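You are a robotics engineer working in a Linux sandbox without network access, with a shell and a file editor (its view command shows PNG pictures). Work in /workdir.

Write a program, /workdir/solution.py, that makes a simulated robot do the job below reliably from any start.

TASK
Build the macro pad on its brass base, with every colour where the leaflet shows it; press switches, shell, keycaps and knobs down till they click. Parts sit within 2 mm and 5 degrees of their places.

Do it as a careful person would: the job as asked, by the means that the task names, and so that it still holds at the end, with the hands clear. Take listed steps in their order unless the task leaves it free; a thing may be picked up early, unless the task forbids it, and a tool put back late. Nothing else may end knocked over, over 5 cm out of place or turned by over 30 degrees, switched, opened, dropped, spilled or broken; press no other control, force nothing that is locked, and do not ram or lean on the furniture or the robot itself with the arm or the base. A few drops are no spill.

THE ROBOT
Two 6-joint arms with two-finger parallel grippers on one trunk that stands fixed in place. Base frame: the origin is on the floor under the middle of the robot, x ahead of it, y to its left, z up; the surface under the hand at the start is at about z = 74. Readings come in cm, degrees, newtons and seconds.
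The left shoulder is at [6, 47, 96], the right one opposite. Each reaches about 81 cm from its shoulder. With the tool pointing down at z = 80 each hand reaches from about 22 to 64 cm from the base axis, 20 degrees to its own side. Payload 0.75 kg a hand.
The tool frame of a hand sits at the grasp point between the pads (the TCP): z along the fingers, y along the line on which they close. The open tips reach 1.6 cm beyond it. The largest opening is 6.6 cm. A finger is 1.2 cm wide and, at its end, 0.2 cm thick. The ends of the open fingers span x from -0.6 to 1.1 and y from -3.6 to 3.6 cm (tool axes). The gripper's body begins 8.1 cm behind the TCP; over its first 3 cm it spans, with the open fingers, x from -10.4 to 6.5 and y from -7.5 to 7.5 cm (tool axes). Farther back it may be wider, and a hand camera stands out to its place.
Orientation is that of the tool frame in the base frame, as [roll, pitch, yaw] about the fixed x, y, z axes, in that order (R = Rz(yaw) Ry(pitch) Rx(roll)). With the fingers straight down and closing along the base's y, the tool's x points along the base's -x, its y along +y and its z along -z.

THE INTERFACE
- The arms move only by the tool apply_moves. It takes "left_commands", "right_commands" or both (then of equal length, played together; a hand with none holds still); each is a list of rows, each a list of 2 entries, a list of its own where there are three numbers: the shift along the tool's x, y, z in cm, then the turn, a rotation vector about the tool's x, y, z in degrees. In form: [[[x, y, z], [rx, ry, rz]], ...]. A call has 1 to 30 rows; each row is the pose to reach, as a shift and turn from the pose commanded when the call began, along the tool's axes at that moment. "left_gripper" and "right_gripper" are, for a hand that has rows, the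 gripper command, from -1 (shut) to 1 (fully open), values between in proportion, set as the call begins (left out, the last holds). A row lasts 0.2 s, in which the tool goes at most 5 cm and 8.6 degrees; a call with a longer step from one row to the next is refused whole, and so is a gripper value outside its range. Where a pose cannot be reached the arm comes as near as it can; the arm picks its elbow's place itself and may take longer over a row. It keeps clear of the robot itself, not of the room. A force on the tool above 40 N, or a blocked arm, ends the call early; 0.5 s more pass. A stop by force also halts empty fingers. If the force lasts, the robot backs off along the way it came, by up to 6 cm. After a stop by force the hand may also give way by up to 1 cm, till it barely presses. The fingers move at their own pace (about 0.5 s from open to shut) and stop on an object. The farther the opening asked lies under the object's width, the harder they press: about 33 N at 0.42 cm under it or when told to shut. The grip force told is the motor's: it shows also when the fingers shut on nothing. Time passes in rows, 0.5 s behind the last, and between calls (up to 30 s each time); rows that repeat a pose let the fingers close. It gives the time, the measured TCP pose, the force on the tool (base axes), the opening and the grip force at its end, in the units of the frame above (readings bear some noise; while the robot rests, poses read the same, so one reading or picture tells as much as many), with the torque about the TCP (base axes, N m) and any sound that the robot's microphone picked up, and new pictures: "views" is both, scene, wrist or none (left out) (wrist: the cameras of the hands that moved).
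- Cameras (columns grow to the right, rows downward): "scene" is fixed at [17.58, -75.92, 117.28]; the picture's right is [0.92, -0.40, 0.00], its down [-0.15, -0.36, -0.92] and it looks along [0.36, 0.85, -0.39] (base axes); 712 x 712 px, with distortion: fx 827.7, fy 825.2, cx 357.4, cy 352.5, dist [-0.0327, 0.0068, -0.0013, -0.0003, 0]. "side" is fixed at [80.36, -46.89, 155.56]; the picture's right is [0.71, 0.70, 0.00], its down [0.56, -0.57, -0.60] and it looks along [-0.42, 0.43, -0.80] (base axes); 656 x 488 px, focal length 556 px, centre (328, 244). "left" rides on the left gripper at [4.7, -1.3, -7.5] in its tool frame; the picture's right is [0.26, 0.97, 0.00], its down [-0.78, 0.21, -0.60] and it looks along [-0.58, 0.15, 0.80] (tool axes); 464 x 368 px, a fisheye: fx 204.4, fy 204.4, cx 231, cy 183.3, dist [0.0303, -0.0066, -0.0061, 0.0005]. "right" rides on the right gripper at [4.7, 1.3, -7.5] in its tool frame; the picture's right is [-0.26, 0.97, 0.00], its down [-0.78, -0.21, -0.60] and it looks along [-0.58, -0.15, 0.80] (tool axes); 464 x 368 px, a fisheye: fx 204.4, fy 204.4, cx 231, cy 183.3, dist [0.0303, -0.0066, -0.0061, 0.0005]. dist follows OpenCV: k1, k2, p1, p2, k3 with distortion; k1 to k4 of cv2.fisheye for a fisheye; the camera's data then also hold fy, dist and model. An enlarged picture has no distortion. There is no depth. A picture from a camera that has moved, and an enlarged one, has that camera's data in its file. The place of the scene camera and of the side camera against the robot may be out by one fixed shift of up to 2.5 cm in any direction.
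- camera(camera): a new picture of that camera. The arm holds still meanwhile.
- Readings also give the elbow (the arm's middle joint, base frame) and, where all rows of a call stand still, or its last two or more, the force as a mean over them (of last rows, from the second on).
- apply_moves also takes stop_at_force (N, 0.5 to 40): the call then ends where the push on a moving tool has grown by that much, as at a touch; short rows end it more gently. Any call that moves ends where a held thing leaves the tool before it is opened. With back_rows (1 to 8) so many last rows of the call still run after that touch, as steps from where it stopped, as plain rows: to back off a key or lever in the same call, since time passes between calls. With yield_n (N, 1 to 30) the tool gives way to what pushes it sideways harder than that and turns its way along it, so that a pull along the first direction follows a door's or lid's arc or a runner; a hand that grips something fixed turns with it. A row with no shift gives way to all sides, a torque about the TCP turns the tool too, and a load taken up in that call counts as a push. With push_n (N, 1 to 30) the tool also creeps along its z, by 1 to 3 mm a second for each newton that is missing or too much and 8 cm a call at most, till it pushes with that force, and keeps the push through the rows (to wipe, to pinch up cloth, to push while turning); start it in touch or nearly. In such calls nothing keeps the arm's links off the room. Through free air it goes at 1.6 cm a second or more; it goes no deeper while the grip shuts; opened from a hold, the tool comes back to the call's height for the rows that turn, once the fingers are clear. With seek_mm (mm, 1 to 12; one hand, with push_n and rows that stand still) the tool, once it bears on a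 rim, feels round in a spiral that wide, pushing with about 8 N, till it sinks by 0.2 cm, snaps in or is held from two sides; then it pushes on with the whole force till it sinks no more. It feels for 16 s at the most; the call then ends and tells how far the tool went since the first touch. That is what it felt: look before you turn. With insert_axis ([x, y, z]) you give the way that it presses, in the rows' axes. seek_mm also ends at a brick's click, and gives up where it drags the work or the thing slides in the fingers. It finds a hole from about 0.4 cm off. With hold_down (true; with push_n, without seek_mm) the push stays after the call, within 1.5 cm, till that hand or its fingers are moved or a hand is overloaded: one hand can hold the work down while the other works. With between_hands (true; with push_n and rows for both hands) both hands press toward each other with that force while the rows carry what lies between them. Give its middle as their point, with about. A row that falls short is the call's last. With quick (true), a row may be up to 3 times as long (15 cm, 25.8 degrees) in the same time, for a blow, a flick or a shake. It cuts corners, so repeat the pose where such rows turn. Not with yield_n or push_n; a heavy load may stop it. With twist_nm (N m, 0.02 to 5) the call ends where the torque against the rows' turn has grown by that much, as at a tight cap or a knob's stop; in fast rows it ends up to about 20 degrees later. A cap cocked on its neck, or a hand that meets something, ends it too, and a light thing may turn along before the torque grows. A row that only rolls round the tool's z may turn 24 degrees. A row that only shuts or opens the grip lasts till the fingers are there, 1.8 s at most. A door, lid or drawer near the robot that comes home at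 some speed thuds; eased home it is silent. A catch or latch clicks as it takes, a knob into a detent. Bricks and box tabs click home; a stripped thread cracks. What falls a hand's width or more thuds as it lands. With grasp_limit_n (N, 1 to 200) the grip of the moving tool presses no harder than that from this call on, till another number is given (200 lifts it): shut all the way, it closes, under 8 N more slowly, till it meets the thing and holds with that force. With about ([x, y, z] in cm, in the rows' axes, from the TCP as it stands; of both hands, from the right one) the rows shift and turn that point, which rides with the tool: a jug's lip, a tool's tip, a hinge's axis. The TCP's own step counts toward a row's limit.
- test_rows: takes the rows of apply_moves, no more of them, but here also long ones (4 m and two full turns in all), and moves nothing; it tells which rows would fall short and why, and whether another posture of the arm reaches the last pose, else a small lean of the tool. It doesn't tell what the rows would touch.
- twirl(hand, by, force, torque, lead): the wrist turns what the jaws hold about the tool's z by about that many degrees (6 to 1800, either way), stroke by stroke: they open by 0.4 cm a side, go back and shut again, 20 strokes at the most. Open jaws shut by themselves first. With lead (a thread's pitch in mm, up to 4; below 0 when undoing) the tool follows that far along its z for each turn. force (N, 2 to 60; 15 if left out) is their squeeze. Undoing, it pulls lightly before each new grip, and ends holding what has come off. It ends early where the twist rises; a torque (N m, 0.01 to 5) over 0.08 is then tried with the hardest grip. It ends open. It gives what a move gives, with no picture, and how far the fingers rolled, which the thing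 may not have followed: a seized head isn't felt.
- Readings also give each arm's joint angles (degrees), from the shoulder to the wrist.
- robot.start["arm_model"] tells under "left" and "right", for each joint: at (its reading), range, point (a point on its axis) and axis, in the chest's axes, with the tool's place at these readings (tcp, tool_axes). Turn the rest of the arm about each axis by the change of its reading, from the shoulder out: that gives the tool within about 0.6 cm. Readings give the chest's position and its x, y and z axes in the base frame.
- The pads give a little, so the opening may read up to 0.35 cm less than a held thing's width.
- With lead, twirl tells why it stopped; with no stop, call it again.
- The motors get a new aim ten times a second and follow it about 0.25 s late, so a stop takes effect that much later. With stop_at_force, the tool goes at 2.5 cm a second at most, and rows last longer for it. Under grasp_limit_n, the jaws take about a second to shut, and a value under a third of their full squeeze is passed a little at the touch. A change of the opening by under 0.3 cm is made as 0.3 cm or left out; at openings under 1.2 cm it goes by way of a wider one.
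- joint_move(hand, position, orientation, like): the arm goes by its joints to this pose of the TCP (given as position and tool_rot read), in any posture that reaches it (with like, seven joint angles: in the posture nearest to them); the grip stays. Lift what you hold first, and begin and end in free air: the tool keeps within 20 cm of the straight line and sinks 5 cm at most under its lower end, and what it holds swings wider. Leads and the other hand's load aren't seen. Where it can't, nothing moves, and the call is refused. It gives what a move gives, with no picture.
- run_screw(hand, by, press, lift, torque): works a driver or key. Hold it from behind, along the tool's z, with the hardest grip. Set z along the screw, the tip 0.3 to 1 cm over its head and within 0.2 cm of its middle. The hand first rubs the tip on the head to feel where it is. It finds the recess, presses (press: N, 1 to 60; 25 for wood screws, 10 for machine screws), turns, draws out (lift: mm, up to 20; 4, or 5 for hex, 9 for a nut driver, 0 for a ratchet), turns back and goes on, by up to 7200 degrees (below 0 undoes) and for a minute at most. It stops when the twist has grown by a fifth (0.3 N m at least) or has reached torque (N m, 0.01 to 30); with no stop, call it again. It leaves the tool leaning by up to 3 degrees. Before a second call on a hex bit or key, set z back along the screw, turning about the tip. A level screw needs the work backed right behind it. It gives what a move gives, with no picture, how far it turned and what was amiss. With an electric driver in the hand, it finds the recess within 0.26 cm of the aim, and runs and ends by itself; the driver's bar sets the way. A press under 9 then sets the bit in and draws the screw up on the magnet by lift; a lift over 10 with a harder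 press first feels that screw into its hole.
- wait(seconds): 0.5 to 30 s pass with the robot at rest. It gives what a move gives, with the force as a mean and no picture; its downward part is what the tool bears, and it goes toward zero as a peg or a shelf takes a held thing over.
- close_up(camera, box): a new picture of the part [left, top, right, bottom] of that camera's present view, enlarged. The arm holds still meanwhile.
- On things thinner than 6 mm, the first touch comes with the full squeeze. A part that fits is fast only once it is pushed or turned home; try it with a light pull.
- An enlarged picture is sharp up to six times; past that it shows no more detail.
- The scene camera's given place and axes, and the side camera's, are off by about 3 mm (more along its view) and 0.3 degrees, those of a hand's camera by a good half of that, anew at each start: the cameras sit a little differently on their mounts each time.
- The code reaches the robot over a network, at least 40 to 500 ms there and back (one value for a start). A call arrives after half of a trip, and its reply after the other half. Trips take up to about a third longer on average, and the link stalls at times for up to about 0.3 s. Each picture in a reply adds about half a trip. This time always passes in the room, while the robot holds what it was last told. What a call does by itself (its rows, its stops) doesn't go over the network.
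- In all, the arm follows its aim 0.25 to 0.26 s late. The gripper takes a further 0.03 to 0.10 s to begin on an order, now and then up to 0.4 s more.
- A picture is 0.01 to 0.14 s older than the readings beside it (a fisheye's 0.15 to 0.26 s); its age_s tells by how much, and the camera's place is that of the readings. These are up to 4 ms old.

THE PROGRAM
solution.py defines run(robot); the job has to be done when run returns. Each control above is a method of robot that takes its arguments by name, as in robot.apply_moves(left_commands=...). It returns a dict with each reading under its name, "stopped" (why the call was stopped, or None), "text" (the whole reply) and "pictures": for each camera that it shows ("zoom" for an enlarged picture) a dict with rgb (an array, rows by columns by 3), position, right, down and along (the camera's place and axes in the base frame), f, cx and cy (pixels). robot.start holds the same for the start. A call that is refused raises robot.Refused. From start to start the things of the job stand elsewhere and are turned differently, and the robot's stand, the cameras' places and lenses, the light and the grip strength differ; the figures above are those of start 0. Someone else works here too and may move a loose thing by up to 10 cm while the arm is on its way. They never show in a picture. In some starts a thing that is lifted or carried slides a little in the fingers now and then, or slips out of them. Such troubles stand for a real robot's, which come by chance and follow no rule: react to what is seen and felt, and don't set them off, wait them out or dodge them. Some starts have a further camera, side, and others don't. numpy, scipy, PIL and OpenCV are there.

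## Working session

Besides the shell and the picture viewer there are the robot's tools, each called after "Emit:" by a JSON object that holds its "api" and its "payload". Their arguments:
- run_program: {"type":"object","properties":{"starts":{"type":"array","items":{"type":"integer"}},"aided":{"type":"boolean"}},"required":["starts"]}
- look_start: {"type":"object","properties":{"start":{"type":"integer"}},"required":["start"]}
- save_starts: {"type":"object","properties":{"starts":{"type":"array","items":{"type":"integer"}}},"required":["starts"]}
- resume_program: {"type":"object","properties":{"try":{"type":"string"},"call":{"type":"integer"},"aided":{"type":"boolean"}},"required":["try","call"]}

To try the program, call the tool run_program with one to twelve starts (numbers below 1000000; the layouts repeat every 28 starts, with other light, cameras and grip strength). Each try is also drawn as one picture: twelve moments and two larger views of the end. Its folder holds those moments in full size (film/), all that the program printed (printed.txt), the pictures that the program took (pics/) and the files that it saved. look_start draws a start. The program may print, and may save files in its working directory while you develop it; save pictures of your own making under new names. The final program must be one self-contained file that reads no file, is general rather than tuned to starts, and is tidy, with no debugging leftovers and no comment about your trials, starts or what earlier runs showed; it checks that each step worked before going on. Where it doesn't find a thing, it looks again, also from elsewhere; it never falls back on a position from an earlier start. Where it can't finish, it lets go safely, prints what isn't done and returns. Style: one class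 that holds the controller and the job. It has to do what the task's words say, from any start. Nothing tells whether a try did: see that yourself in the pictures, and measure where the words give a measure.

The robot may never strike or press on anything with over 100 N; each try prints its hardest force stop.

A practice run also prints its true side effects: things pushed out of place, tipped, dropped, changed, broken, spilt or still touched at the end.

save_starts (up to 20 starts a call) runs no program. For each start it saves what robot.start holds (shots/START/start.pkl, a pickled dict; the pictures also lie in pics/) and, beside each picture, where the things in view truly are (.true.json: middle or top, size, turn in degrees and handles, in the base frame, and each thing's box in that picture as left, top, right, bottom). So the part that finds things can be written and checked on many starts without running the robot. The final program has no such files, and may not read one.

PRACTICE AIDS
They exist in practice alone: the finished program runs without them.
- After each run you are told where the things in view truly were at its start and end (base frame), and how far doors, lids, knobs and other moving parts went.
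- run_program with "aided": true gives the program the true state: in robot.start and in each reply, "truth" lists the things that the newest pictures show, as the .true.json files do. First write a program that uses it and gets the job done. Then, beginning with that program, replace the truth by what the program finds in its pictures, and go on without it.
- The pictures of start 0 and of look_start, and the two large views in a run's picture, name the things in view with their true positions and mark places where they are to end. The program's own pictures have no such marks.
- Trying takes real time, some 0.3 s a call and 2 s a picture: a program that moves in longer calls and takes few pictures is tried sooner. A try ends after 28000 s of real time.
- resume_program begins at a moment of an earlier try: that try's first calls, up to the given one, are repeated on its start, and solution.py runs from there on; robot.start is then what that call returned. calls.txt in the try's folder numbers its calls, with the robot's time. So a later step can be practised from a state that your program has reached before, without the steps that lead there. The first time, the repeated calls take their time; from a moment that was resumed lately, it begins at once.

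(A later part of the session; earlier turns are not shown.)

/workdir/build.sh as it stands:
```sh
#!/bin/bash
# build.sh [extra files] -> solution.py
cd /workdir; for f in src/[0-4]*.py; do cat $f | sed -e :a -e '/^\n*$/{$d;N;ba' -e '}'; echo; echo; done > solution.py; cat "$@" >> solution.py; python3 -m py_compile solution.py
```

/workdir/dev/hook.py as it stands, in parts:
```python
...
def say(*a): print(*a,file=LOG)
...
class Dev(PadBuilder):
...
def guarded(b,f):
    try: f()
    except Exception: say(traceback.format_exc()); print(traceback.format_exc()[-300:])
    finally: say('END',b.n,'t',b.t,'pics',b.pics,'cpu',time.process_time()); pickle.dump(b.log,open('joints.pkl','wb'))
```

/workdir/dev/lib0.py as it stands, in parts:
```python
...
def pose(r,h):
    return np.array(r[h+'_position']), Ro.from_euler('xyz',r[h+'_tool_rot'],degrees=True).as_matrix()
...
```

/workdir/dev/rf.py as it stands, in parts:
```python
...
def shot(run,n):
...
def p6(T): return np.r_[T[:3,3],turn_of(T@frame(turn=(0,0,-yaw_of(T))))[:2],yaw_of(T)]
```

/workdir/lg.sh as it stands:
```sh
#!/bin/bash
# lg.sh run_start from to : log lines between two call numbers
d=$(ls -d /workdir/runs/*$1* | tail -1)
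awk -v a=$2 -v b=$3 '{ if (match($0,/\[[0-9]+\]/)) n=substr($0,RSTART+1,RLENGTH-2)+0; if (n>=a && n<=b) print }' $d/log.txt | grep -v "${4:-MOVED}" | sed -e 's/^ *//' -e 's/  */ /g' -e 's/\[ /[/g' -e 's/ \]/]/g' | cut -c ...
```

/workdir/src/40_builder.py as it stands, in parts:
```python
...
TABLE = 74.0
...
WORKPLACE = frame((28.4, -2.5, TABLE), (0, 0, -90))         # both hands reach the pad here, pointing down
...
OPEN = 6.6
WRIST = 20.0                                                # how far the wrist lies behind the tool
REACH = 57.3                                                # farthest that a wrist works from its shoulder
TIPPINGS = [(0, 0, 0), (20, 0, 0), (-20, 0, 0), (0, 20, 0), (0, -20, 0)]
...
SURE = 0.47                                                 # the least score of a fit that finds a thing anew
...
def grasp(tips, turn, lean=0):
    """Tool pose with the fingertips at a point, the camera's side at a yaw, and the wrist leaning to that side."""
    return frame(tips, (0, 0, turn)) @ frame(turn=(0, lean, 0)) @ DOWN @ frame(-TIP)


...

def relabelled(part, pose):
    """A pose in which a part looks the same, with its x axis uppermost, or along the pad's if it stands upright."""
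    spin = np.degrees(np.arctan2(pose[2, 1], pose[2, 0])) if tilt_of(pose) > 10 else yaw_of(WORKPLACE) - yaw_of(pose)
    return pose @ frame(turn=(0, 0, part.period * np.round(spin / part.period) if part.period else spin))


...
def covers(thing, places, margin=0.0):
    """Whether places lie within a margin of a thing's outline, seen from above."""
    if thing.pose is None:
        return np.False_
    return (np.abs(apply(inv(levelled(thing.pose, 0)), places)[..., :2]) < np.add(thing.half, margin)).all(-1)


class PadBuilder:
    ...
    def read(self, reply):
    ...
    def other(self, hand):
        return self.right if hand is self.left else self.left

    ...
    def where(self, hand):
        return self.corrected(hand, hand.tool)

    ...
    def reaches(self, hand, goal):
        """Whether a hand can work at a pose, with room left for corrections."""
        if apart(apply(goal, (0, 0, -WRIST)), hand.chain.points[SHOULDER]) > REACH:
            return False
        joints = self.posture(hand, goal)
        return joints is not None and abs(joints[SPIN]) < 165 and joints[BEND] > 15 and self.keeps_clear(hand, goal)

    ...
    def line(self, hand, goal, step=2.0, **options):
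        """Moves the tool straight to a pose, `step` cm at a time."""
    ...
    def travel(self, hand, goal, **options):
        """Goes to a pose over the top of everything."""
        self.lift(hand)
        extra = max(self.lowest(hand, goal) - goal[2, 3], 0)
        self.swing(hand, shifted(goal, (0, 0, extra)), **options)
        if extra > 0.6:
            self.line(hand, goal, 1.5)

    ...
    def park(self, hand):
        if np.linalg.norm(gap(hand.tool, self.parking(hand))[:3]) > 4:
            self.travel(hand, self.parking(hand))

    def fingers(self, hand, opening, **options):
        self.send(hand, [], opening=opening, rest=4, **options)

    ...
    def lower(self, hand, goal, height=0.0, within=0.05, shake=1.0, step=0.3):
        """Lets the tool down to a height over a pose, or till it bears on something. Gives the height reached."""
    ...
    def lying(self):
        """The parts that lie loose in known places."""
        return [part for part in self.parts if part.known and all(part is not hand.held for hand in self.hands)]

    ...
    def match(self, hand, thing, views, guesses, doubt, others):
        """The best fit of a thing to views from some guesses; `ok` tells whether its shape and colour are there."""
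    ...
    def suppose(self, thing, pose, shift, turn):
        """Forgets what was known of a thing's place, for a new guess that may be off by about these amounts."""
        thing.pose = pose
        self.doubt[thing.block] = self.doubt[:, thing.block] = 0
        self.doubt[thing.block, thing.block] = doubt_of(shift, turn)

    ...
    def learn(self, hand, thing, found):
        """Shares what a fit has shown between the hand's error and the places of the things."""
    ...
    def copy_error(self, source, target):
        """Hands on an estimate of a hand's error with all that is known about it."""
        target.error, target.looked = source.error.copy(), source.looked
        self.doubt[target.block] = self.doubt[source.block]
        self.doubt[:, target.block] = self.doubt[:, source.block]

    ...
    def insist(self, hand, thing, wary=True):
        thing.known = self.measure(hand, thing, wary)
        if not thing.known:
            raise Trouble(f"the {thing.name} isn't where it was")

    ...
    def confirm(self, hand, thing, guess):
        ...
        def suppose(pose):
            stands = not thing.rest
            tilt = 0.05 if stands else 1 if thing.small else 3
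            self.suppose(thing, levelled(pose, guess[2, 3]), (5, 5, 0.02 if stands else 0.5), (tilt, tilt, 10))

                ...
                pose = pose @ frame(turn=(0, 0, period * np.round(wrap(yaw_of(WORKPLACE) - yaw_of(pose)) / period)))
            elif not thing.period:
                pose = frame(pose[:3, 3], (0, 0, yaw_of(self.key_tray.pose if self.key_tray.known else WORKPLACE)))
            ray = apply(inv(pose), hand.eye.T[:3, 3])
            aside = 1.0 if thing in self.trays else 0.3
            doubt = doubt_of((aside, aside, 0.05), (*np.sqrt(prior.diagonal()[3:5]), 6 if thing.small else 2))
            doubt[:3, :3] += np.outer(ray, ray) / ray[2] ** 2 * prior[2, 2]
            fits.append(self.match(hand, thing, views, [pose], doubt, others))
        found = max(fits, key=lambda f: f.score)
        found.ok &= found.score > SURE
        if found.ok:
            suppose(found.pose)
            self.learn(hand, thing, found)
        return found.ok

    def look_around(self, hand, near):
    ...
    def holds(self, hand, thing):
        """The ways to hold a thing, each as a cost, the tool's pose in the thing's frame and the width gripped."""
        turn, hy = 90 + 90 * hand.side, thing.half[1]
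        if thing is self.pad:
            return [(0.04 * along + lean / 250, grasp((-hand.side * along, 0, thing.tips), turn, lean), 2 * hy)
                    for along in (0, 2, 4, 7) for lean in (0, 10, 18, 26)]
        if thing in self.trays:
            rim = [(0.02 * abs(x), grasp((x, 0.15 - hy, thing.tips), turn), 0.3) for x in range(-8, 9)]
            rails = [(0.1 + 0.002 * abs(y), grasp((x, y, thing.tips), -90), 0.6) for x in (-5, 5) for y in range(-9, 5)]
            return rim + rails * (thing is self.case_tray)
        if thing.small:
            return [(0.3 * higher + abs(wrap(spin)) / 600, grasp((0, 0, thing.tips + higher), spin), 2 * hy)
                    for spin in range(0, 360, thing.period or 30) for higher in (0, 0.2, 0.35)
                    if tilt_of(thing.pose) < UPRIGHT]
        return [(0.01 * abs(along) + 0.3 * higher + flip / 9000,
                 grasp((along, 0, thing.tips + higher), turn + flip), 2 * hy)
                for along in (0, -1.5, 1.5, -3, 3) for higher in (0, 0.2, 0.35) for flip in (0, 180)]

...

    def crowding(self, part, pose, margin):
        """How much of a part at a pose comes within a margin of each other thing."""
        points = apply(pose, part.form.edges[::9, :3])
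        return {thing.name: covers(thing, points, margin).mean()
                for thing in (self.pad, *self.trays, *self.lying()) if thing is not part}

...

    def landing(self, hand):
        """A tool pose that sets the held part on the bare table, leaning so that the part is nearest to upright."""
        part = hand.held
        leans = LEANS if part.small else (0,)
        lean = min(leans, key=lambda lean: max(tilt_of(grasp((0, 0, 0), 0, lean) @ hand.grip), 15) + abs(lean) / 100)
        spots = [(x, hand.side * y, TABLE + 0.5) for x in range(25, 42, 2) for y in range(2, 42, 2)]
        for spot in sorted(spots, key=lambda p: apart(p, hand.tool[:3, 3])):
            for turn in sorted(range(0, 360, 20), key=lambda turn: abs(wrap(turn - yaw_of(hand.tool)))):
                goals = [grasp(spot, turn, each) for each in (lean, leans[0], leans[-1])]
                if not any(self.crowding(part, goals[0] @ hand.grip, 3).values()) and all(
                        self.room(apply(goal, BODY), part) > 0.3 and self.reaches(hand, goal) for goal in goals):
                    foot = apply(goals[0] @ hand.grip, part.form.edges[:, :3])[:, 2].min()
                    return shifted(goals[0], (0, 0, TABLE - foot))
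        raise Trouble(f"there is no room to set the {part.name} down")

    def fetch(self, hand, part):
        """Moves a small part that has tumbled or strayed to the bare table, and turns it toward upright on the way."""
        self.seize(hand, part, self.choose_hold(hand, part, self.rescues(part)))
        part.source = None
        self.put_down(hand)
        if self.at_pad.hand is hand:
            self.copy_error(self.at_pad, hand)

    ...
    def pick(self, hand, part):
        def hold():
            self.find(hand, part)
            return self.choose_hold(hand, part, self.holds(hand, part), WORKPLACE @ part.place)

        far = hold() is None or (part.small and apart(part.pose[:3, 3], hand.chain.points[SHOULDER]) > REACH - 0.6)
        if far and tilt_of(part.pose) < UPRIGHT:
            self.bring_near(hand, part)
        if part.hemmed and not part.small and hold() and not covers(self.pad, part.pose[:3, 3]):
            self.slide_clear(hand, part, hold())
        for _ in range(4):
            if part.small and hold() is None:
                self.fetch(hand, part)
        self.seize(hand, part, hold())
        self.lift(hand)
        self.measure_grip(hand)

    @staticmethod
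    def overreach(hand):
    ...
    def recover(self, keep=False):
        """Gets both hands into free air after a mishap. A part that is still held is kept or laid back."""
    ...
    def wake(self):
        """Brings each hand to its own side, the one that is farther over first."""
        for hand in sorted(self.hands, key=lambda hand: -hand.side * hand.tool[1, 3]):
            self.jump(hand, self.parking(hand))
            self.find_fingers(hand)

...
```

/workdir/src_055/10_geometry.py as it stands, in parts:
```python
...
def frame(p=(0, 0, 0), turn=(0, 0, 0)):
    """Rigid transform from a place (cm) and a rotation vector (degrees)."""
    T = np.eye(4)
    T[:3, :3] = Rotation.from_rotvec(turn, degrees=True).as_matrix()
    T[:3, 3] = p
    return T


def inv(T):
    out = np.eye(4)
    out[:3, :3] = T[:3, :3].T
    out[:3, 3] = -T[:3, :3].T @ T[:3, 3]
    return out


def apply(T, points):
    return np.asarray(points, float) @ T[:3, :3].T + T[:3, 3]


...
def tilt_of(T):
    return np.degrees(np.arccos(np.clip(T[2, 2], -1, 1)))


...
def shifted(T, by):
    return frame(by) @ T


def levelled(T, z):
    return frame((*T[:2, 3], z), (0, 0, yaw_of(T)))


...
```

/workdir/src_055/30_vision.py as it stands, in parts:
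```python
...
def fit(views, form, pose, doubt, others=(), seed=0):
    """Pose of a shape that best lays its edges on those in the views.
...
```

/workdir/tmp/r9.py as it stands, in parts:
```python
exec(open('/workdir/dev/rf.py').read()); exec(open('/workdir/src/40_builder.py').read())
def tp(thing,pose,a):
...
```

```bash
cd /workdir
grep -n LETGO runs/060_start304/log.txt runs/060_start303/log.txt | head -3; L=$(grep LETGO runs/060_start304/log.txt | head -1 | sed 's/\[\([0-9]*\)\].*/\1/'); ./lg.sh 060_start304 $L $((L+45)) "zzz" | cut -c1-150 | head -50
```

```text
runs/060_start304/log.txt:87:[96] LETGO green board 30/33
runs/060_start303/log.txt:79:[84] LETGO green board 17/21
runs/060_start303/log.txt:226:[275] LETGO silver plate 1/21
[96] v39 measure_grip green board [50.24 45.69 78.45 0.78 -0.03 -177.61] d [0.03 -0. 0.01 0.48 -0.1 0.67] 0.74 e458 0.3s 
[96] > insert left green board
[96] LETGO green board 30/33
[99] TROUBLE in insert: let go of the green board 
[99] > recover
[99] > let_go left
== assemble green board: call 103 t 156
[103] > assemble green board
[103] > lies_ready left green board
[103] > look_out left [24.12 -2.55 74.]
[108] v40 confirm green board [25.23 -1.4 74.07 1. 1.28 90.17] d [0.21 0.15 -0.13 1.02 1.27 1.78] 0.58 e175 0.2s 
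[108] v41 confirm green board [25.21 -1.4 74.19 -0.04 1.71 -89.9] d [0.2 0.15 -0.01 -0.02 1.71 1.7] 0.63 e193 0.2s 
err [0.13 -0.2 0.19 0.1] tilt 1.7/24 hand [-0.15 -0.18 -0.16 1.96 0.72 -0.98]
[108] > ready_pad left
[110] > seize left green board hold [0. 0. 0.05 0. 0. 180.] cost 0.28
[114] v42 measure green board [25.34 -1.4 74.13 0.38 2.11 -89.48] d [0.11 0. -0.06 0.44 0.45 0.42] 0.48 e195 0.4s NO
[114] v43 measure green board [25.34 -1.44 74.07 0.28 -0.55 -89.48] d [-0. -0.04 -0.06 -0.1 -2.66 -0.02] 0.50 e204 1.1s NO
[116] v44 measure green board [25.34 -1.32 74.17 0.28 2.55 -89.48] d [0.11 0.09 -0.02 0.34 0.89 0.42] 0.49 e200 0.4s NO
[116] v45 measure green board [25.34 -1.32 74.17 0.34 3.16 -89.47] d [0. -0. 0.01 0.06 0.61 0.01] 0.49 e202 0.9s NO
[116] TROUBLE in seize: the green board isn't where it was 
[116] > recover
== assemble green board: call 119 t 180
[119] > assemble green board
[119] > lies_ready left green board
[119] > look_out left [25.23 -1.4 74.]
[123] v46 confirm green board [25.24 -1.47 73.85 0.15 2.81 90.06] d [0.16 0.23 -0.35 0.19 2.8 1.66] 0.57 e170 0.2s 
[123] v47 confirm green board [25.24 -1.47 73.85 -0.36 2.79 -89.93] d [0.16 0.23 -0.35 -0.32 2.79 1.67] 0.61 e182 0.2s 
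err [0.21 -0.28 -0.12 0.08] tilt 2.6/24 hand [-0.15 -0.17 -0.13 2.11 0.63 -0.97]
[123] > ready_pad left
```

```bash
cd /workdir && L=84; ./lg.sh 060_start303 84 200 "zzz" | grep -v "^err\|lower" | cut -c1-150 | head -60; python3 tmp/ov.py 3 440 060_start304:41 060_start304:42 >/dev/null; cat tmp/ov.py | head -20
```

```text
[84] v35 measure_grip green board [54.89 35.91 76.89 -0.22 0.28 -94.07] d [-0. -0.02 0.02 -0.17 0.21 -0.19] 0.73 e349 0.3s 
[84] > insert left green board
[84] LETGO green board 17/21
[87] TROUBLE in insert: let go of the green board 
[87] > recover
[87] > let_go left
== assemble green board: call 91 t 144
[91] > assemble green board
[91] > lies_ready left green board
[91] > look_out left [33.28 -2.08 74.]
[94] v36 confirm green board [36.5 0.28 74.14 1.54 -1.76 91.9] d [0.19 0.02 -0.06 1.53 -1.76 0.2] 0.56 e161 0.2s 
[94] v37 confirm green board [36.52 0.29 74.08 1.08 -1.18 -88.17] d [0.21 0.04 -0.12 1.08 -1.18 0.14] 0.74 e244 0.2s 
[94] > ready_pad left
[94] > seize left green board hold [-3. 0. 0.05 0. 0. 180.] cost 0.03
[98] v38 measure green board [36.21 0.34 74.08 0.4 -0.19 -89.59] d [-0.3 0.07 -0.01 -0.63 0.98 -1.41] 0.72 e350 0.3s 
[98] v39 measure green board [36.21 0.34 74.08 0.39 0. -89.6] d [-0. 0. -0. -0.01 0.19 -0.01] 0.72 e350 1.1s 
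[104] v40 measure green board [36.29 0.36 74.06 0.61 -0.17 -88.9] d [-0.03 -0.01 -0.01 -0.16 0.25 -0.19] 0.72 e407 0.2s 
MOVED 109 green pad board [36.3, 0.8, 75.2] -86.0 -> [35.1, 0.6, 75.2] -80.0 tilt 0 [74.0, 76.4]
[109] TROUBLE in seize: the grip on the green board missed 
[109] > recover
== assemble green board: call 112 t 177
[112] > assemble green board
[112] > lies_ready left green board
[112] > look_out left [36.31 0.36 74.]
[115] v41 confirm green board [35.37 0.5 74.04 1.44 -0.84 98.2] d [0.19 -0.38 -0.16 1.44 -0.84 -0.03] 0.48 e93 0.2s NO
[115] v42 confirm green board [35.38 0.49 74.01 1.32 -0.33 -81.83] d [0.2 -0.39 -0.19 1.32 -0.33 -0.06] 0.74 e192 0.2s 
[115] > ready_pad left
[115] > seize left green board hold [-3. 0. 0.05 0. 0. 180.] cost 0.03
[119] v43 measure green board [35.11 0.2 74.07 0.69 -0.14 -83.16] d [-0.26 -0.25 0.04 -0.54 0.2 -1.34] 0.72 e340 0.4s 
[119] v44 measure green board [35.11 0.2 74.07 0.66 -0.14 -83.17] d [-0. 0. -0. -0.02 0. -0.01] 0.72 e339 1.1s 
[124] v45 measure green board [35.1 0.19 74.04 0.59 0.24 -82.76] d [-0.03 -0.04 0.01 -0.15 0.12 -0.18] 0.72 e404 0.2s 
[130] TROUBLE in seize: the grip on the green board missed 
[130] > recover
== assemble green board: call 133 t 210
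[133] > assemble green board
[133] > lies_ready left green board
[133] > look_out left [35.12 0.17 74.]
[136] v46 confirm green board [35.3 0.43 74.04 1.67 -3.15 98.89] d [0.01 0. -0.16 1.65 -3.16 0.63] 0.46 e93 0.2s NO
[136] v47 confirm green board [35.31 0.42 74.05 1.43 0.15 -81.12] d [0.02 -0. -0.15 1.43 0.14 0.66] 0.72 e236 0.2s 
[136] > ready_pad left
[136] > seize left green board hold [-3. 0. 0.05 0. 0. 180.] cost -0.04
[140] v48 measure green board [35.17 0.19 74.05 0.46 0.26 -82.42] d [-0.15 -0.19 -0.02 -0.88 0.14 -1.3] 0.72 e338 0.3s 
[140] v49 measure green board [35.17 0.19 74.04 0.43 0.32 -82.43] d [-0. 0. -0. -0.03 0.06 -0.01] 0.72 e339 1.0s 
[146] v50 measure green board [35.17 0.19 74.03 0.61 0.46 -82.16] d [-0. -0.04 -0.01 -0.15 0.11 -0.23] 0.73 e411 0.2s 
grip 4.08 [-2.3 2.5 0.1]
[155] v51 measure_grip green board [35.19 0.19 77.42 0.11 0.64 -82.14] d [0.01 -0.05 0.03 -0.67 0.1 -0.16] 0.75 e365 0.1s 
[155] > insert left green board
[158] v52 measure_grip green board [33.15 -2.11 79.16 0.12 0.09 -88.89] d [0. 0. -0. -0.01 -0.03 0.] 0.77 e381 0.1s 
[160] v53 measure brass base [28.37 -2.06 74.09 0.27 0.72 -89.05] d [-0.19 0.29 0.09 0.28 0.7 -0.17] 0.72 e215 0.1s 
[160] v54 measure brass base [28.37 -2.06 74.09 0.23 0.89 -89.02] d [-0. 0. -0. -0.04 0.17 0.03] 0.73 e216 0.8s 
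[170] v55 measure_grip green board [28.57 -2.37 77.25 0.43 0.09 -87.18] d [-0. -0. -0.01 0.12 0.04 0.01] 0.80 e404 0.1s 
[170] v56 measure brass base [28.56 -2.33 73.99 -0.01 0.02 -87.18] d [0. 0. 0. 0. 0. 0.] 0.00 e0 0.0s NO
STOPPED 176 stopped in row 5 (left hand): the held thing left the tool; the commanded pose is now the measured one
[176] TROUBLE in insert: stopped in row 5 (left hand): the held thing left the tool; the commanded pose is now the measured one 
[176] > recover
[176] > let_go left
== assemble green board: call 180 t 277
[180] > assemble green board
[180] > lies_ready left green board
[180] > look_out left [28.63 -2.5 74.]
exec(open('/workdir/dev/rf.py').read())
# ov.py cols width run:n ...   overlays with fingers
ims=[];lab=[]
for a in sys.argv[3:]:
    run,n=a.split(':'); d=shot(glob.glob(f'/workdir/runs/*{run}*')[-1] if 0 else sorted(glob.glob(f'/workdir/runs/*{run}*'))[-1],int(n))
    for v in d.views: ims.append(draw(v,[(d.form,d.found.pose)]+d.others,k=1)); lab.append(a)
cv2.imwrite('/workdir/tmp/a.png',mont(ims,int(sys.argv[1]),int(sys.argv[2]),lab))
```

View /workdir/tmp/a.png

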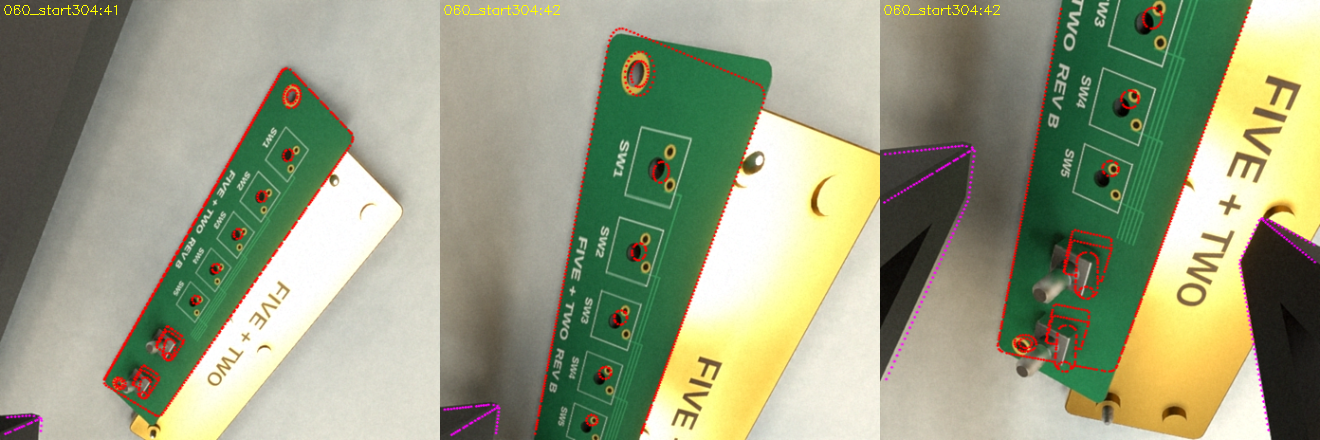

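```bash
cd /workdir && ./lg.sh 060_start303 104 152 "zzz" | grep "lower\|grip " | cut -c1-150; for k in "green board" "silver plate" "cream shell"; do echo $k; grep -h "> seize left $k" runs/05[0-3]*/log.txt runs/060*/log.txt | sed 's/.*hold \[\([^]]*\)\].*/\1/' | awk '{print $3}' | sort | uniq -c; done; grep -h -A14 "LETGO green board\|LETGO silver plate\|LETGO cream" runs/060*/log.txt | grep "LETGO\| err " | cut -c1-110 | sed 's/^ *//' | awk '/LETGO/{print; n=0; next} n++<1{print "    ", $0}'
```

```text
[108] lower 4 (0, 0.08) [-0.03 0.04 0.03 0.84 0.6 -0.18] [-0.5 2.3 0.1] 5.4
[109] TROUBLE in seize: the grip on the green board missed 
[122] lower 3 (np.float64(3.25), 0.2) [-0.04 -0.03 3.25 0.36 0.16 0.09] [-2.9 4. 0.7] 5.36
[129] lower 5 (0, 0.08) [-0.03 -0.02 0.07 0.43 0.24 -0.09] [-1.3 2. 1.7] 5.36
[130] TROUBLE in seize: the grip on the green board missed 
[144] lower 4 (np.float64(3.25), 0.2) [0.01 0.06 3.29 0.73 0.41 -0.01] [-0.3 1.2 1.6] 5.4
[151] lower 5 (0, 0.08) [0.02 -0.04 -0.05 0.61 0.48 0.06] [-1.9 3.7 0.9] 5.4
grip 4.08 [-2.3 2.5 0.1]
green board
      2 -0.1
     46 -0.3
      6 0.05
      5 seize
silver plate
     49 0.05
cream shell
     46 0.65
[89] LETGO green board 10/18
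     err [ 0.3  -0.    0.72 -0.96] tilt 5.0/5 hand [ 0.29 -0.11 -0.14  1.23 -0.11 -0.28]
[166] LETGO silver plate 5/19
     err [ 0.05 -0.23  0.57 -0.57] tilt 1.6/2 hand [-0.1  -0.    0.21 -1.6   0.69  2.87]
[89] LETGO green board 9/17
     err [-0.23 -0.19  0.92  1.76] tilt 5.2/5 hand [ 0.16 -0.03  0.01 -0.39  1.53  1.01]
[193] LETGO silver plate 3/18
     err [ 0.05 -0.31  0.23  0.66] tilt 1.0/0 hand [ 0.15 -0.03 -0.07 -0.12  1.4   0.1 ]
[717] LETGO cream shell 10/15
     err [-0.13 -0.28  0.72  0.03] tilt 2.8/0 hand [ 0.13  0.08 -0.01  0.39  0.97 -0.67]
[85] LETGO green board 10/21
     err [-1.21 -0.15  0.8   3.08] tilt 4.9/5 hand [-0.37 -0.12 -0.51  3.24  3.05  0.67]
[84] LETGO green board 17/21
     err [ 0.21 -0.52  0.09 -2.17] tilt 1.6/0 hand [-0.09 -0.4   0.07 -3.65 -0.06  0.96]
[275] LETGO silver plate 1/21
     err [ 0.06 -0.16  0.23 -0.54] tilt 1.2/0 hand [-0.13 -0.41  0.01 -3.41 -0.16  3.23]
[757] LETGO cream shell 9/29
     err [ 0.31 -0.11  1.26  0.13] tilt 8.2/8 hand [-0.14 -0.38 -0.03 -3.7  -0.71  4.52]
[96] LETGO green board 30/33
     err [ 0.13 -0.2   0.19  0.1 ] tilt 1.7/24 hand [-0.15 -0.18 -0.16  1.96  0.72 -0.98]
[601] LETGO cream shell 10/31
     err [-0.42  0.39  0.88  0.1 ] tilt 8.2/9 hand [-0.04 -0.02 -0.83  5.87 -0.36 -4.12]
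[87] LETGO green board 25/30
     err [-0.01  0.2   0.15  0.98] tilt 1.3/0 hand [-0.17  0.1  -0.16 -2.86 -0.28  0.61]
[204] LETGO silver plate 2/15
     err [-0.02  0.35 -0.04  0.68] tilt 1.7/0 hand [-0.22  0.07 -0.21 -2.44 -0.52  0.19]
```

```bash
cd /workdir && grep "> seize left green board" runs/05[0-3]*/log.txt | grep " 0.05 \| -0.1 " | cut -c1-140; cat > tmp/e9.py <<'E'
def run(robot):
    b=Dev(robot); b.wake(); h=b.left; h.berth=0.0
    for turn,lean in ((90,0),(-90,0),(90,30),(-90,30),(180,0),(0,0)):
        out=[]
        for y in (-8,-2,4,10,16,22):
            lo,hi=12,30
            for _ in range(6):
                x=(lo+hi)/2
                if b.reaches(h,grasp((x,y,TABLE+.1),turn,lean)): hi=x
                else: lo=x
            out.append(round(hi,1))
        print(turn,lean,out)
E
./build.sh dev/hook.py tmp/e9.py
```

```text
(no output)
```

Emit:
{"api": "run_program", "payload": {"starts": [304], "aided": true}}

```text
start 304: the program ran to its end; ended at 34 s after 186 calls; force stops 0; side effects: none; picture: runs/061_start304/film.png
truly, at the start (base frame, cm): green pad board middle [50.4, 45.8, 76.6], turned -179.0 degrees; silver pad plate middle [63.1, 36.5, 75.4], turned -90.0 degrees; cream pad shell middle [44.5, 32.8, 76.2], turned -92.0 degrees; teal pad switch middle [55.8, -21.8, 75.8], turned -91.0 degrees; orange pad switch middle [56.1, -9.2, 75.8], turned -91.0 degrees; purple pad switch middle [55.7, -26.0, 75.8], turned -91.0 degrees; pink pad switch middle [56.0, -13.4, 75.8], turned -91.0 degrees; white pad switch middle [55.9, -17.6, 75.8], turned -91.0 degrees; red pad keycap middle [51.0, -13.1, 75.0], turned -91.0 degrees; yellow pad keycap middle [50.7, -26.3, 75.0], turned -91.0 degrees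; green pad keycap middle [50.9, -17.5, 75.0], turned -91.0 degrees; blue pad keycap middle [51.1, -8.7, 75.0], turned -91.0 degrees; grey pad keycap middle [50.8, -21.9, 75.0], turned -91.0 degrees; gold pad knob middle [45.8, -20.9, 75.1], turned -91.0 degrees; silver pad knob middle [46.0, -13.9, 75.1], turned -91.0 degrees; brass pad base middle [49.0, 10.0, 75.1], turned -90.0 degrees
truly, at the end (base frame, cm): green pad board middle [50.4, 45.8, 76.6], turned -179.0 degrees; silver pad plate middle [63.1, 36.5, 75.4], turned -90.0 degrees; cream pad shell middle [44.5, 32.8, 76.2], turned -92.0 degrees; teal pad switch middle [55.8, -21.8, 75.8], turned -91.0 degrees; orange pad switch middle [56.1, -9.2, 75.8], turned -91.0 degrees; purple pad switch middle [55.7, -26.0, 75.8], turned -91.0 degrees; pink pad switch middle [56.0, -13.4, 75.8], turned -91.0 degrees; white pad switch middle [55.9, -17.6, 75.8], turned -91.0 degrees; red pad keycap middle [51.0, -13.1, 75.0], turned -91.0 degrees; yellow pad keycap middle [50.7, -26.3, 75.0], turned -91.0 degrees; green pad keycap middle [50.9, -17.5, 75.0], turned -91.0 degrees; blue pad keycap middle [51.1, -8.7, 75.0], turned -91.0 degrees; grey pad keycap middle [50.8, -21.9, 75.0], turned -91.0 degrees; gold pad knob middle [45.8, -20.9, 75.1], turned -91.0 degrees; silver pad knob middle [46.0, -13.9, 75.1], turned -91.0 degrees; black case parts tray middle [55.0, 36.5, 74.7], turned -90.0 degrees
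90 0 [30, 25.5, 25.5, 25.2, 25.2, 25.2]
-90 0 [30, 25.5, 25.5, 25.5, 25.5, 25.5]
90 30 [25.5, 25.5, 25.5, 25.2, 25.5, 25.2]
-90 30 [30, 30, 25.5, 25.5, 25.5, 25.5]
180 0 [30, 23.5, 23.5, 23.5, 23.5, 23.5]
0 0 [21.0, 21.0, 21.0, 21.0, 21.0, 21.0]
```

```bash
cd /workdir && cat dev/rf.py && python3 - <<'E'
p='src/40_builder.py'; s=open(p).read()
def rep(a,b):
    global s
    assert s.count(a)==1,(s.count(a),a)
    s=s.replace(a,b)
a=s.index("    def crowding(self"); b=s.index("    def landing(self")
s=s[:a]+'''    def crowding(self, part, pose, margin, under=None):
        """How much of a part at a pose comes within a margin of other things, or overhangs the one under it."""
        points = apply(pose, part.form.edges[::9, :3])
        return sum(abs(covers(thing, points, margin).mean() - (thing is under))
                   for thing in (self.pad, *self.trays, *self.lying()) if thing is not part)

    def way_out(self, part):
        """Two shifts, lengthwise and then sideways, that take a large part to where there is room round it."""
        def crowding(x, y, margin):
            return self.crowding(part, level @ frame((x, y, 0)), margin, under)

        def cost(x, y):
            path = max(crowding(*stop, 0) for stop in ((x / 2, 0), (x, 0), (x, y / 2)))
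            return crowding(x, y, 2) + 3 * max(path - crowding(0, 0, 0), 0) + (abs(x) + abs(y)) / 200

        level = levelled(part.pose, TABLE)
        under = self.case_tray if covers(self.case_tray, level[:3, 3]) else None
        ways = [(x, y) for x in range(-20, 21, 4) for y in range(-8, 9)
                if apply(level, (x, y, 0))[0] > WORKPLACE[0, 3]]
        x, y = min(ways or [(0, 0)], key=lambda way: cost(*way))
        return x * level[:3, 0], y * level[:3, 1]

    def slide_clear(self, hand, part):
        """Presses on a large part near its lower edge, and slides it to where it lies flat and can be gripped."""
        along, aside = self.way_out(part)
        spots = [frame((0, side * (part.half[1] - 0.7), part.face)) for side in (-1, 1)]
        options = [(spot, turn) for spot in sorted(spots, key=lambda spot: (part.pose @ spot)[2, 3])
                   for turn in (90, 0, -90)]
        for spot, turn in options * (along + aside).any():
            def goal(by=(0, 0, 0)):
                return grasp((part.pose @ spot)[:3, 3] + by, turn)

            if all(self.reaches(hand, goal(by)) for by in (0 * along, along, along + aside)):
                self.travel(hand, goal((0, 0, part.top + 2.5)), opening=OPEN)
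                self.insist(hand, part)
                self.fingers(hand, 0, grasp_limit_n=200)
                self.lower(hand, goal(), 0.6, 0.2)
                self.lower(hand, goal(), -0.6, 0.2)
                part.known = False
                for by in along, aside:
                    if by.any():
                        self.line(hand, shifted(self.where(hand), by), 0.5, push_n=5)
                hand.adrift = True
                return self.recover()

'''+s[b:]
rep("not any(self.crowding(part, goals[0] @ hand.grip, 3).values()) and all(","not self.crowding(part, goals[0] @ hand.grip, 3) and all(")
open(p,'w').write(s)
E
grep -n "def send" -A22 src/40_builder.py | grep -n "rows_for" ; grep -n "def rows_for" -A8 src/35_arm.py
```

```text
exec(open('/workdir/dev/v.py').read())
import re
_P={}
def picfiles(run):
    if run not in _P:
        fs=[f for f in sorted(glob.glob(run+'/pics/*.png'),key=lambda f:int(os.path.basename(f).split('_')[0])) if not os.path.basename(f).startswith('000')]
        m=re.findall(r'END .* pics (\d+)',open(run+'/log.txt').read())
        _P[run]=fs[-int(m[0]):] if m else fs
    return _P[run]
def TH(): return {t.name:t for t in things_of_the_job()}
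THINGS=TH()
def shot(run,n):
    run=run if '/' in run else glob.glob(f'/workdir/runs/{run}*')[0]
    d=SimpleNamespace(**pickle.load(open(f'{run}/f{n:03d}.pkl','rb')))
    d.views=[SimpleNamespace(**v,rgb=np.ascontiguousarray(cv2.imread(picfiles(run)[v['index']-1])[...,::-1]),slopes=None) for v in d.views]
    d.thing=THINGS[d.name]; d.form=d.form or d.thing.form
    forms=[finger_shape(max(d.opening-.1,0))]
    if d.held and d.ctx!='measure_grip': forms.append(THINGS[d.held].form)
    d.others=list(zip(forms,d.others)); d.n=n
    return d
def shots(run,pred):
    run=run if '/' in run else glob.glob(f'/workdir/runs/{run}*')[0]
    for f in sorted(glob.glob(run+'/f???.pkl')):
        d=pickle.load(open(f,'rb'))
        if pred(d): yield shot(run,int(f[-7:-4]))
def p6(T): return np.r_[T[:3,3],turn_of(T@frame(turn=(0,0,-yaw_of(T))))[:2],yaw_of(T)]
13:183-            options[hand.name + "_commands"] = rows_for(hand.command, path[:30])
72:def rows_for(start, poses):
73-    """Poses as rows of a move: shifts and turns along the axes of the pose that it starts from."""
74-    return [change_of(inv(start) @ T).reshape(2, 3).tolist() for T in poses]
```

```bash
cd /workdir && python3 - <<'E'
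p='src/40_builder.py'; s=open(p).read()
def rep(a,b):
    global s
    assert s.count(a)==1,(s.count(a),a)
    s=s.replace(a,b)
a=s.index("    def way_out(self"); b=s.index("    def landing(self")
s=s[:a]+'''    def way_out(self, part):
        """The shifts, lengthwise and then sideways, that take a large part to where there is room round it."""
        def crowding(x, y, margin):
            return self.crowding(part, level @ frame((x, y, 0)), margin, under)

        def cost(x, y):
            path = max(crowding(*stop, 0) for stop in ((x / 2, 0), (x, 0), (x, y / 2)))
            return crowding(x, y, 2) + 3 * max(path - crowding(0, 0, 0), 0) + (abs(x) + abs(y)) / 200

        level = levelled(part.pose, TABLE)
        under = self.case_tray if covers(self.case_tray, level[:3, 3]) else None
        ways = [(x, y) for x in range(-20, 21, 4) for y in range(-8, 9) if apply(level, (x, y, 0))[0] > NEAREST]
        way = min(ways, key=lambda way: cost(*way), default=())
        return [length * axis for length, axis in zip(way, level[:3].T) if length]

    def slide_clear(self, hand, part):
        """Presses on a large part near its lower edge, and slides it to where it lies flat and can be gripped."""
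        def goal(spot, turn, by=0):
            return grasp(apply(part.pose, spot) + by, turn)

        legs = self.way_out(part)
        spots = [(0, side * (part.half[1] - 0.7), part.face) for side in (-1, 1)]
        presses = [(spot, turn) for spot in sorted(spots, key=part.pose[2, :3].dot) for turn in (90, 0, -90)
                   if all(self.reaches(hand, goal(spot, turn, sum(legs[:k]))) for k in range(3))]
        if legs and presses:
            self.travel(hand, goal(*presses[0], (0, 0, part.top + 2.5)), opening=OPEN)
            self.insist(hand, part)
            self.fingers(hand, 0, grasp_limit_n=200)
            for height in (0.6, -0.6):
                self.lower(hand, goal(*presses[0]), height, 0.2)
            part.known, hand.adrift = False, True
            for leg in legs:
                self.line(hand, shifted(self.where(hand), leg), 0.7, push_n=5)
            self.recover()

'''+s[b:]
rep("""        if part.hemmed and not part.small and hold() and not covers(self.pad, part.pose[:3, 3]):
            self.slide_clear(hand, part, hold())
        for _ in range(4):
            if part.small and hold() is None:
                self.fetch(hand, part)
""","""        for _ in range(4):
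            if part.small and hold() is None:
                self.fetch(hand, part)
        if not part.small and (hold() is None or part.hemmed or tilt_of(part.pose) > 14):
            grounded = apply(part.pose, part.form.edges[:, :3])[:, 2].min() < TABLE + 0.8
            if grounded or not covers(self.pad, part.pose[:3, 3]):
                self.slide_clear(hand, part)
""")
rep("""REACH = 57.3  ""","""NEAREST = 27.5                                              # a large part any nearer to the trunk can't be gripped
REACH = 57.3  """)
rep("""        found = max(fits, key=lambda f: f.score)
        found.ok &= found.score > SURE
        if found.ok:
            suppose(found.pose)
            self.learn(hand, thing, found)
        return found.ok
""","""            if thing.rest and not thing.small and covers(self.pad, apply(pose, thing.form.edges[:, :3]), 0.5).any():
                doubt[3, 3] = 7 ** 2
                fits += [self.match(hand, thing, views, [propped(thing, pose, roll, hand.eye.T[:3, 3])], doubt, others)
                         for roll in (-34, -18, 18, 34)]
        found = max(fits, key=lambda f: f.score)
        found.ok &= found.score > SURE
        if found.ok:
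            suppose(found.pose)
            if tilt_of(found.pose) > 10:
                self.suppose(thing, found.pose, 5, 30)
            self.learn(hand, thing, found)
        return found.ok
""")
rep('''def relabelled(''','''def propped(part, pose, roll, eye):
    """A level pose rolled about its length, and moved toward an eye till the part's lower edge is on the table."""
    ray, height = pose[:3, 3] - eye, TABLE + part.half[1] * abs(np.sin(np.radians(roll)))
    return shifted(pose, ray / ray[2] * max(height - pose[2, 3], 0)) @ frame(turn=(roll, 0, 0))


def relabelled(''')
rep("for along in (0, -1.5, 1.5, -3, 3) for higher in (0, 0.2, 0.35) for flip in (0, 180)]","for along in (0, -1.5, 1.5, -3, 3) for higher in (0, 0.15, 0.35) for flip in (0, 180)\n                if thing.tips + higher < thing.face - 0.2]")
open(p,'w').write(s)
E
./build.sh; cat > tmp/t20.py <<'E'
exec(open('/workdir/dev/rf.py').read())
exec(open('/workdir/src/40_builder.py').read().split('class PadBuilder')[0])
for n in (40,41):
    d=shot('060_start304',n); doubt=d.doubt.copy(); doubt[3,3]=49
    for roll in (0,-34,-18,18,34):
        g=propped(d.thing,d.pose,roll,d.views[0].T[:3,3])
        f=max((fit(d.views,d.form,g,doubt,d.others,s) for s in (0,21,22)),key=lambda f:f.evidence)
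        print(n,roll,p6(f.pose).round(1),round(f.score,2),round(f.evidence))
E
python3 tmp/t20.py; awk 'length>120' src/*.py
```

```text
40 0 [25.2 -1.4 74.1  1.1  1.5 90.2] 0.58 174
40 -34 [ 25.1  -1.4  74.9   0.4 -24.6  90.1] 0.59 180
40 -18 [ 25.1  -1.4  74.8   0.2 -24.3  90. ] 0.59 180
40 18 [25.1 -1.4 74.8  1.4  8.6 90.2] 0.55 156
40 34 [25.1 -1.4 75.1  0.4 10.3 90.1] 0.53 153
41 0 [ 25.2  -1.4  74.2   0.    2.  -89.9] 0.63 193
41 -34 [ 25.1  -1.4  74.9   0.3   8.5 -89.9] 0.6 181
41 -18 [ 25.2  -1.4  74.4   0.6   4.9 -89.8] 0.63 191
41 18 [ 25.1  -1.4  74.8   0.1 -24.3 -90. ] 0.79 270
41 34 [ 25.1  -1.4  74.9   0.2 -24.5 -90. ] 0.79 271
```

```bash
cd /workdir
cat > tmp/stage.py <<'E'
class Staged(BaseException): pass
class Stage(Dev):
    """practice only: lets go of parts round the pad, to rehearse the recovery"""
    def plan(s,large,small):
        s.rng=np.random.default_rng(int(abs(s.left.tool[:3,3]).sum()*1000))
        s.due={p.name:int(s.rng.random()<small) if p.small else large for p in s.parts}
    def insert(s,hand,part):
        if not s.due[part.name]: return super().insert(hand,part)
        s.due[part.name]-=1; r=s.rng
        if part.small: off=frame((*r.uniform(-1,1,2)*r.choice([.6,2.5]),part.entry+r.uniform(.5,2.3)))
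        else: off=frame((r.normal()*1.5,r.choice([r.uniform(-1.5,5.5),r.uniform(0,5),-r.uniform(2,4.3)],p=[.45,.4,.15]),r.uniform(2.5,3.7)),(0,0,r.normal()*4))
        s.park(s.other(hand)); s.copy_error(s.at_pad,hand)
        s.travel(hand,s.pad.pose@part.place@off@inv(hand.grip))
        say(f'[{s.n}] LETGO {part.name}',p6(off))
        s.fingers(hand,hand.hold.width+.6); s.fingers(hand,0); hand.adrift=True
        raise Staged
    def persist(s,step,*a):
        while True:
            try: return super().persist(step,*a)
            except Staged:
                print('let go',a[0].name); super().persist(s.recover)
def run(robot):
    b=Stage(robot); b.plan(3,.4); guarded(b,b.run)
E
./build.sh dev/hook.py tmp/stage.py
```

```text
(no output)
```

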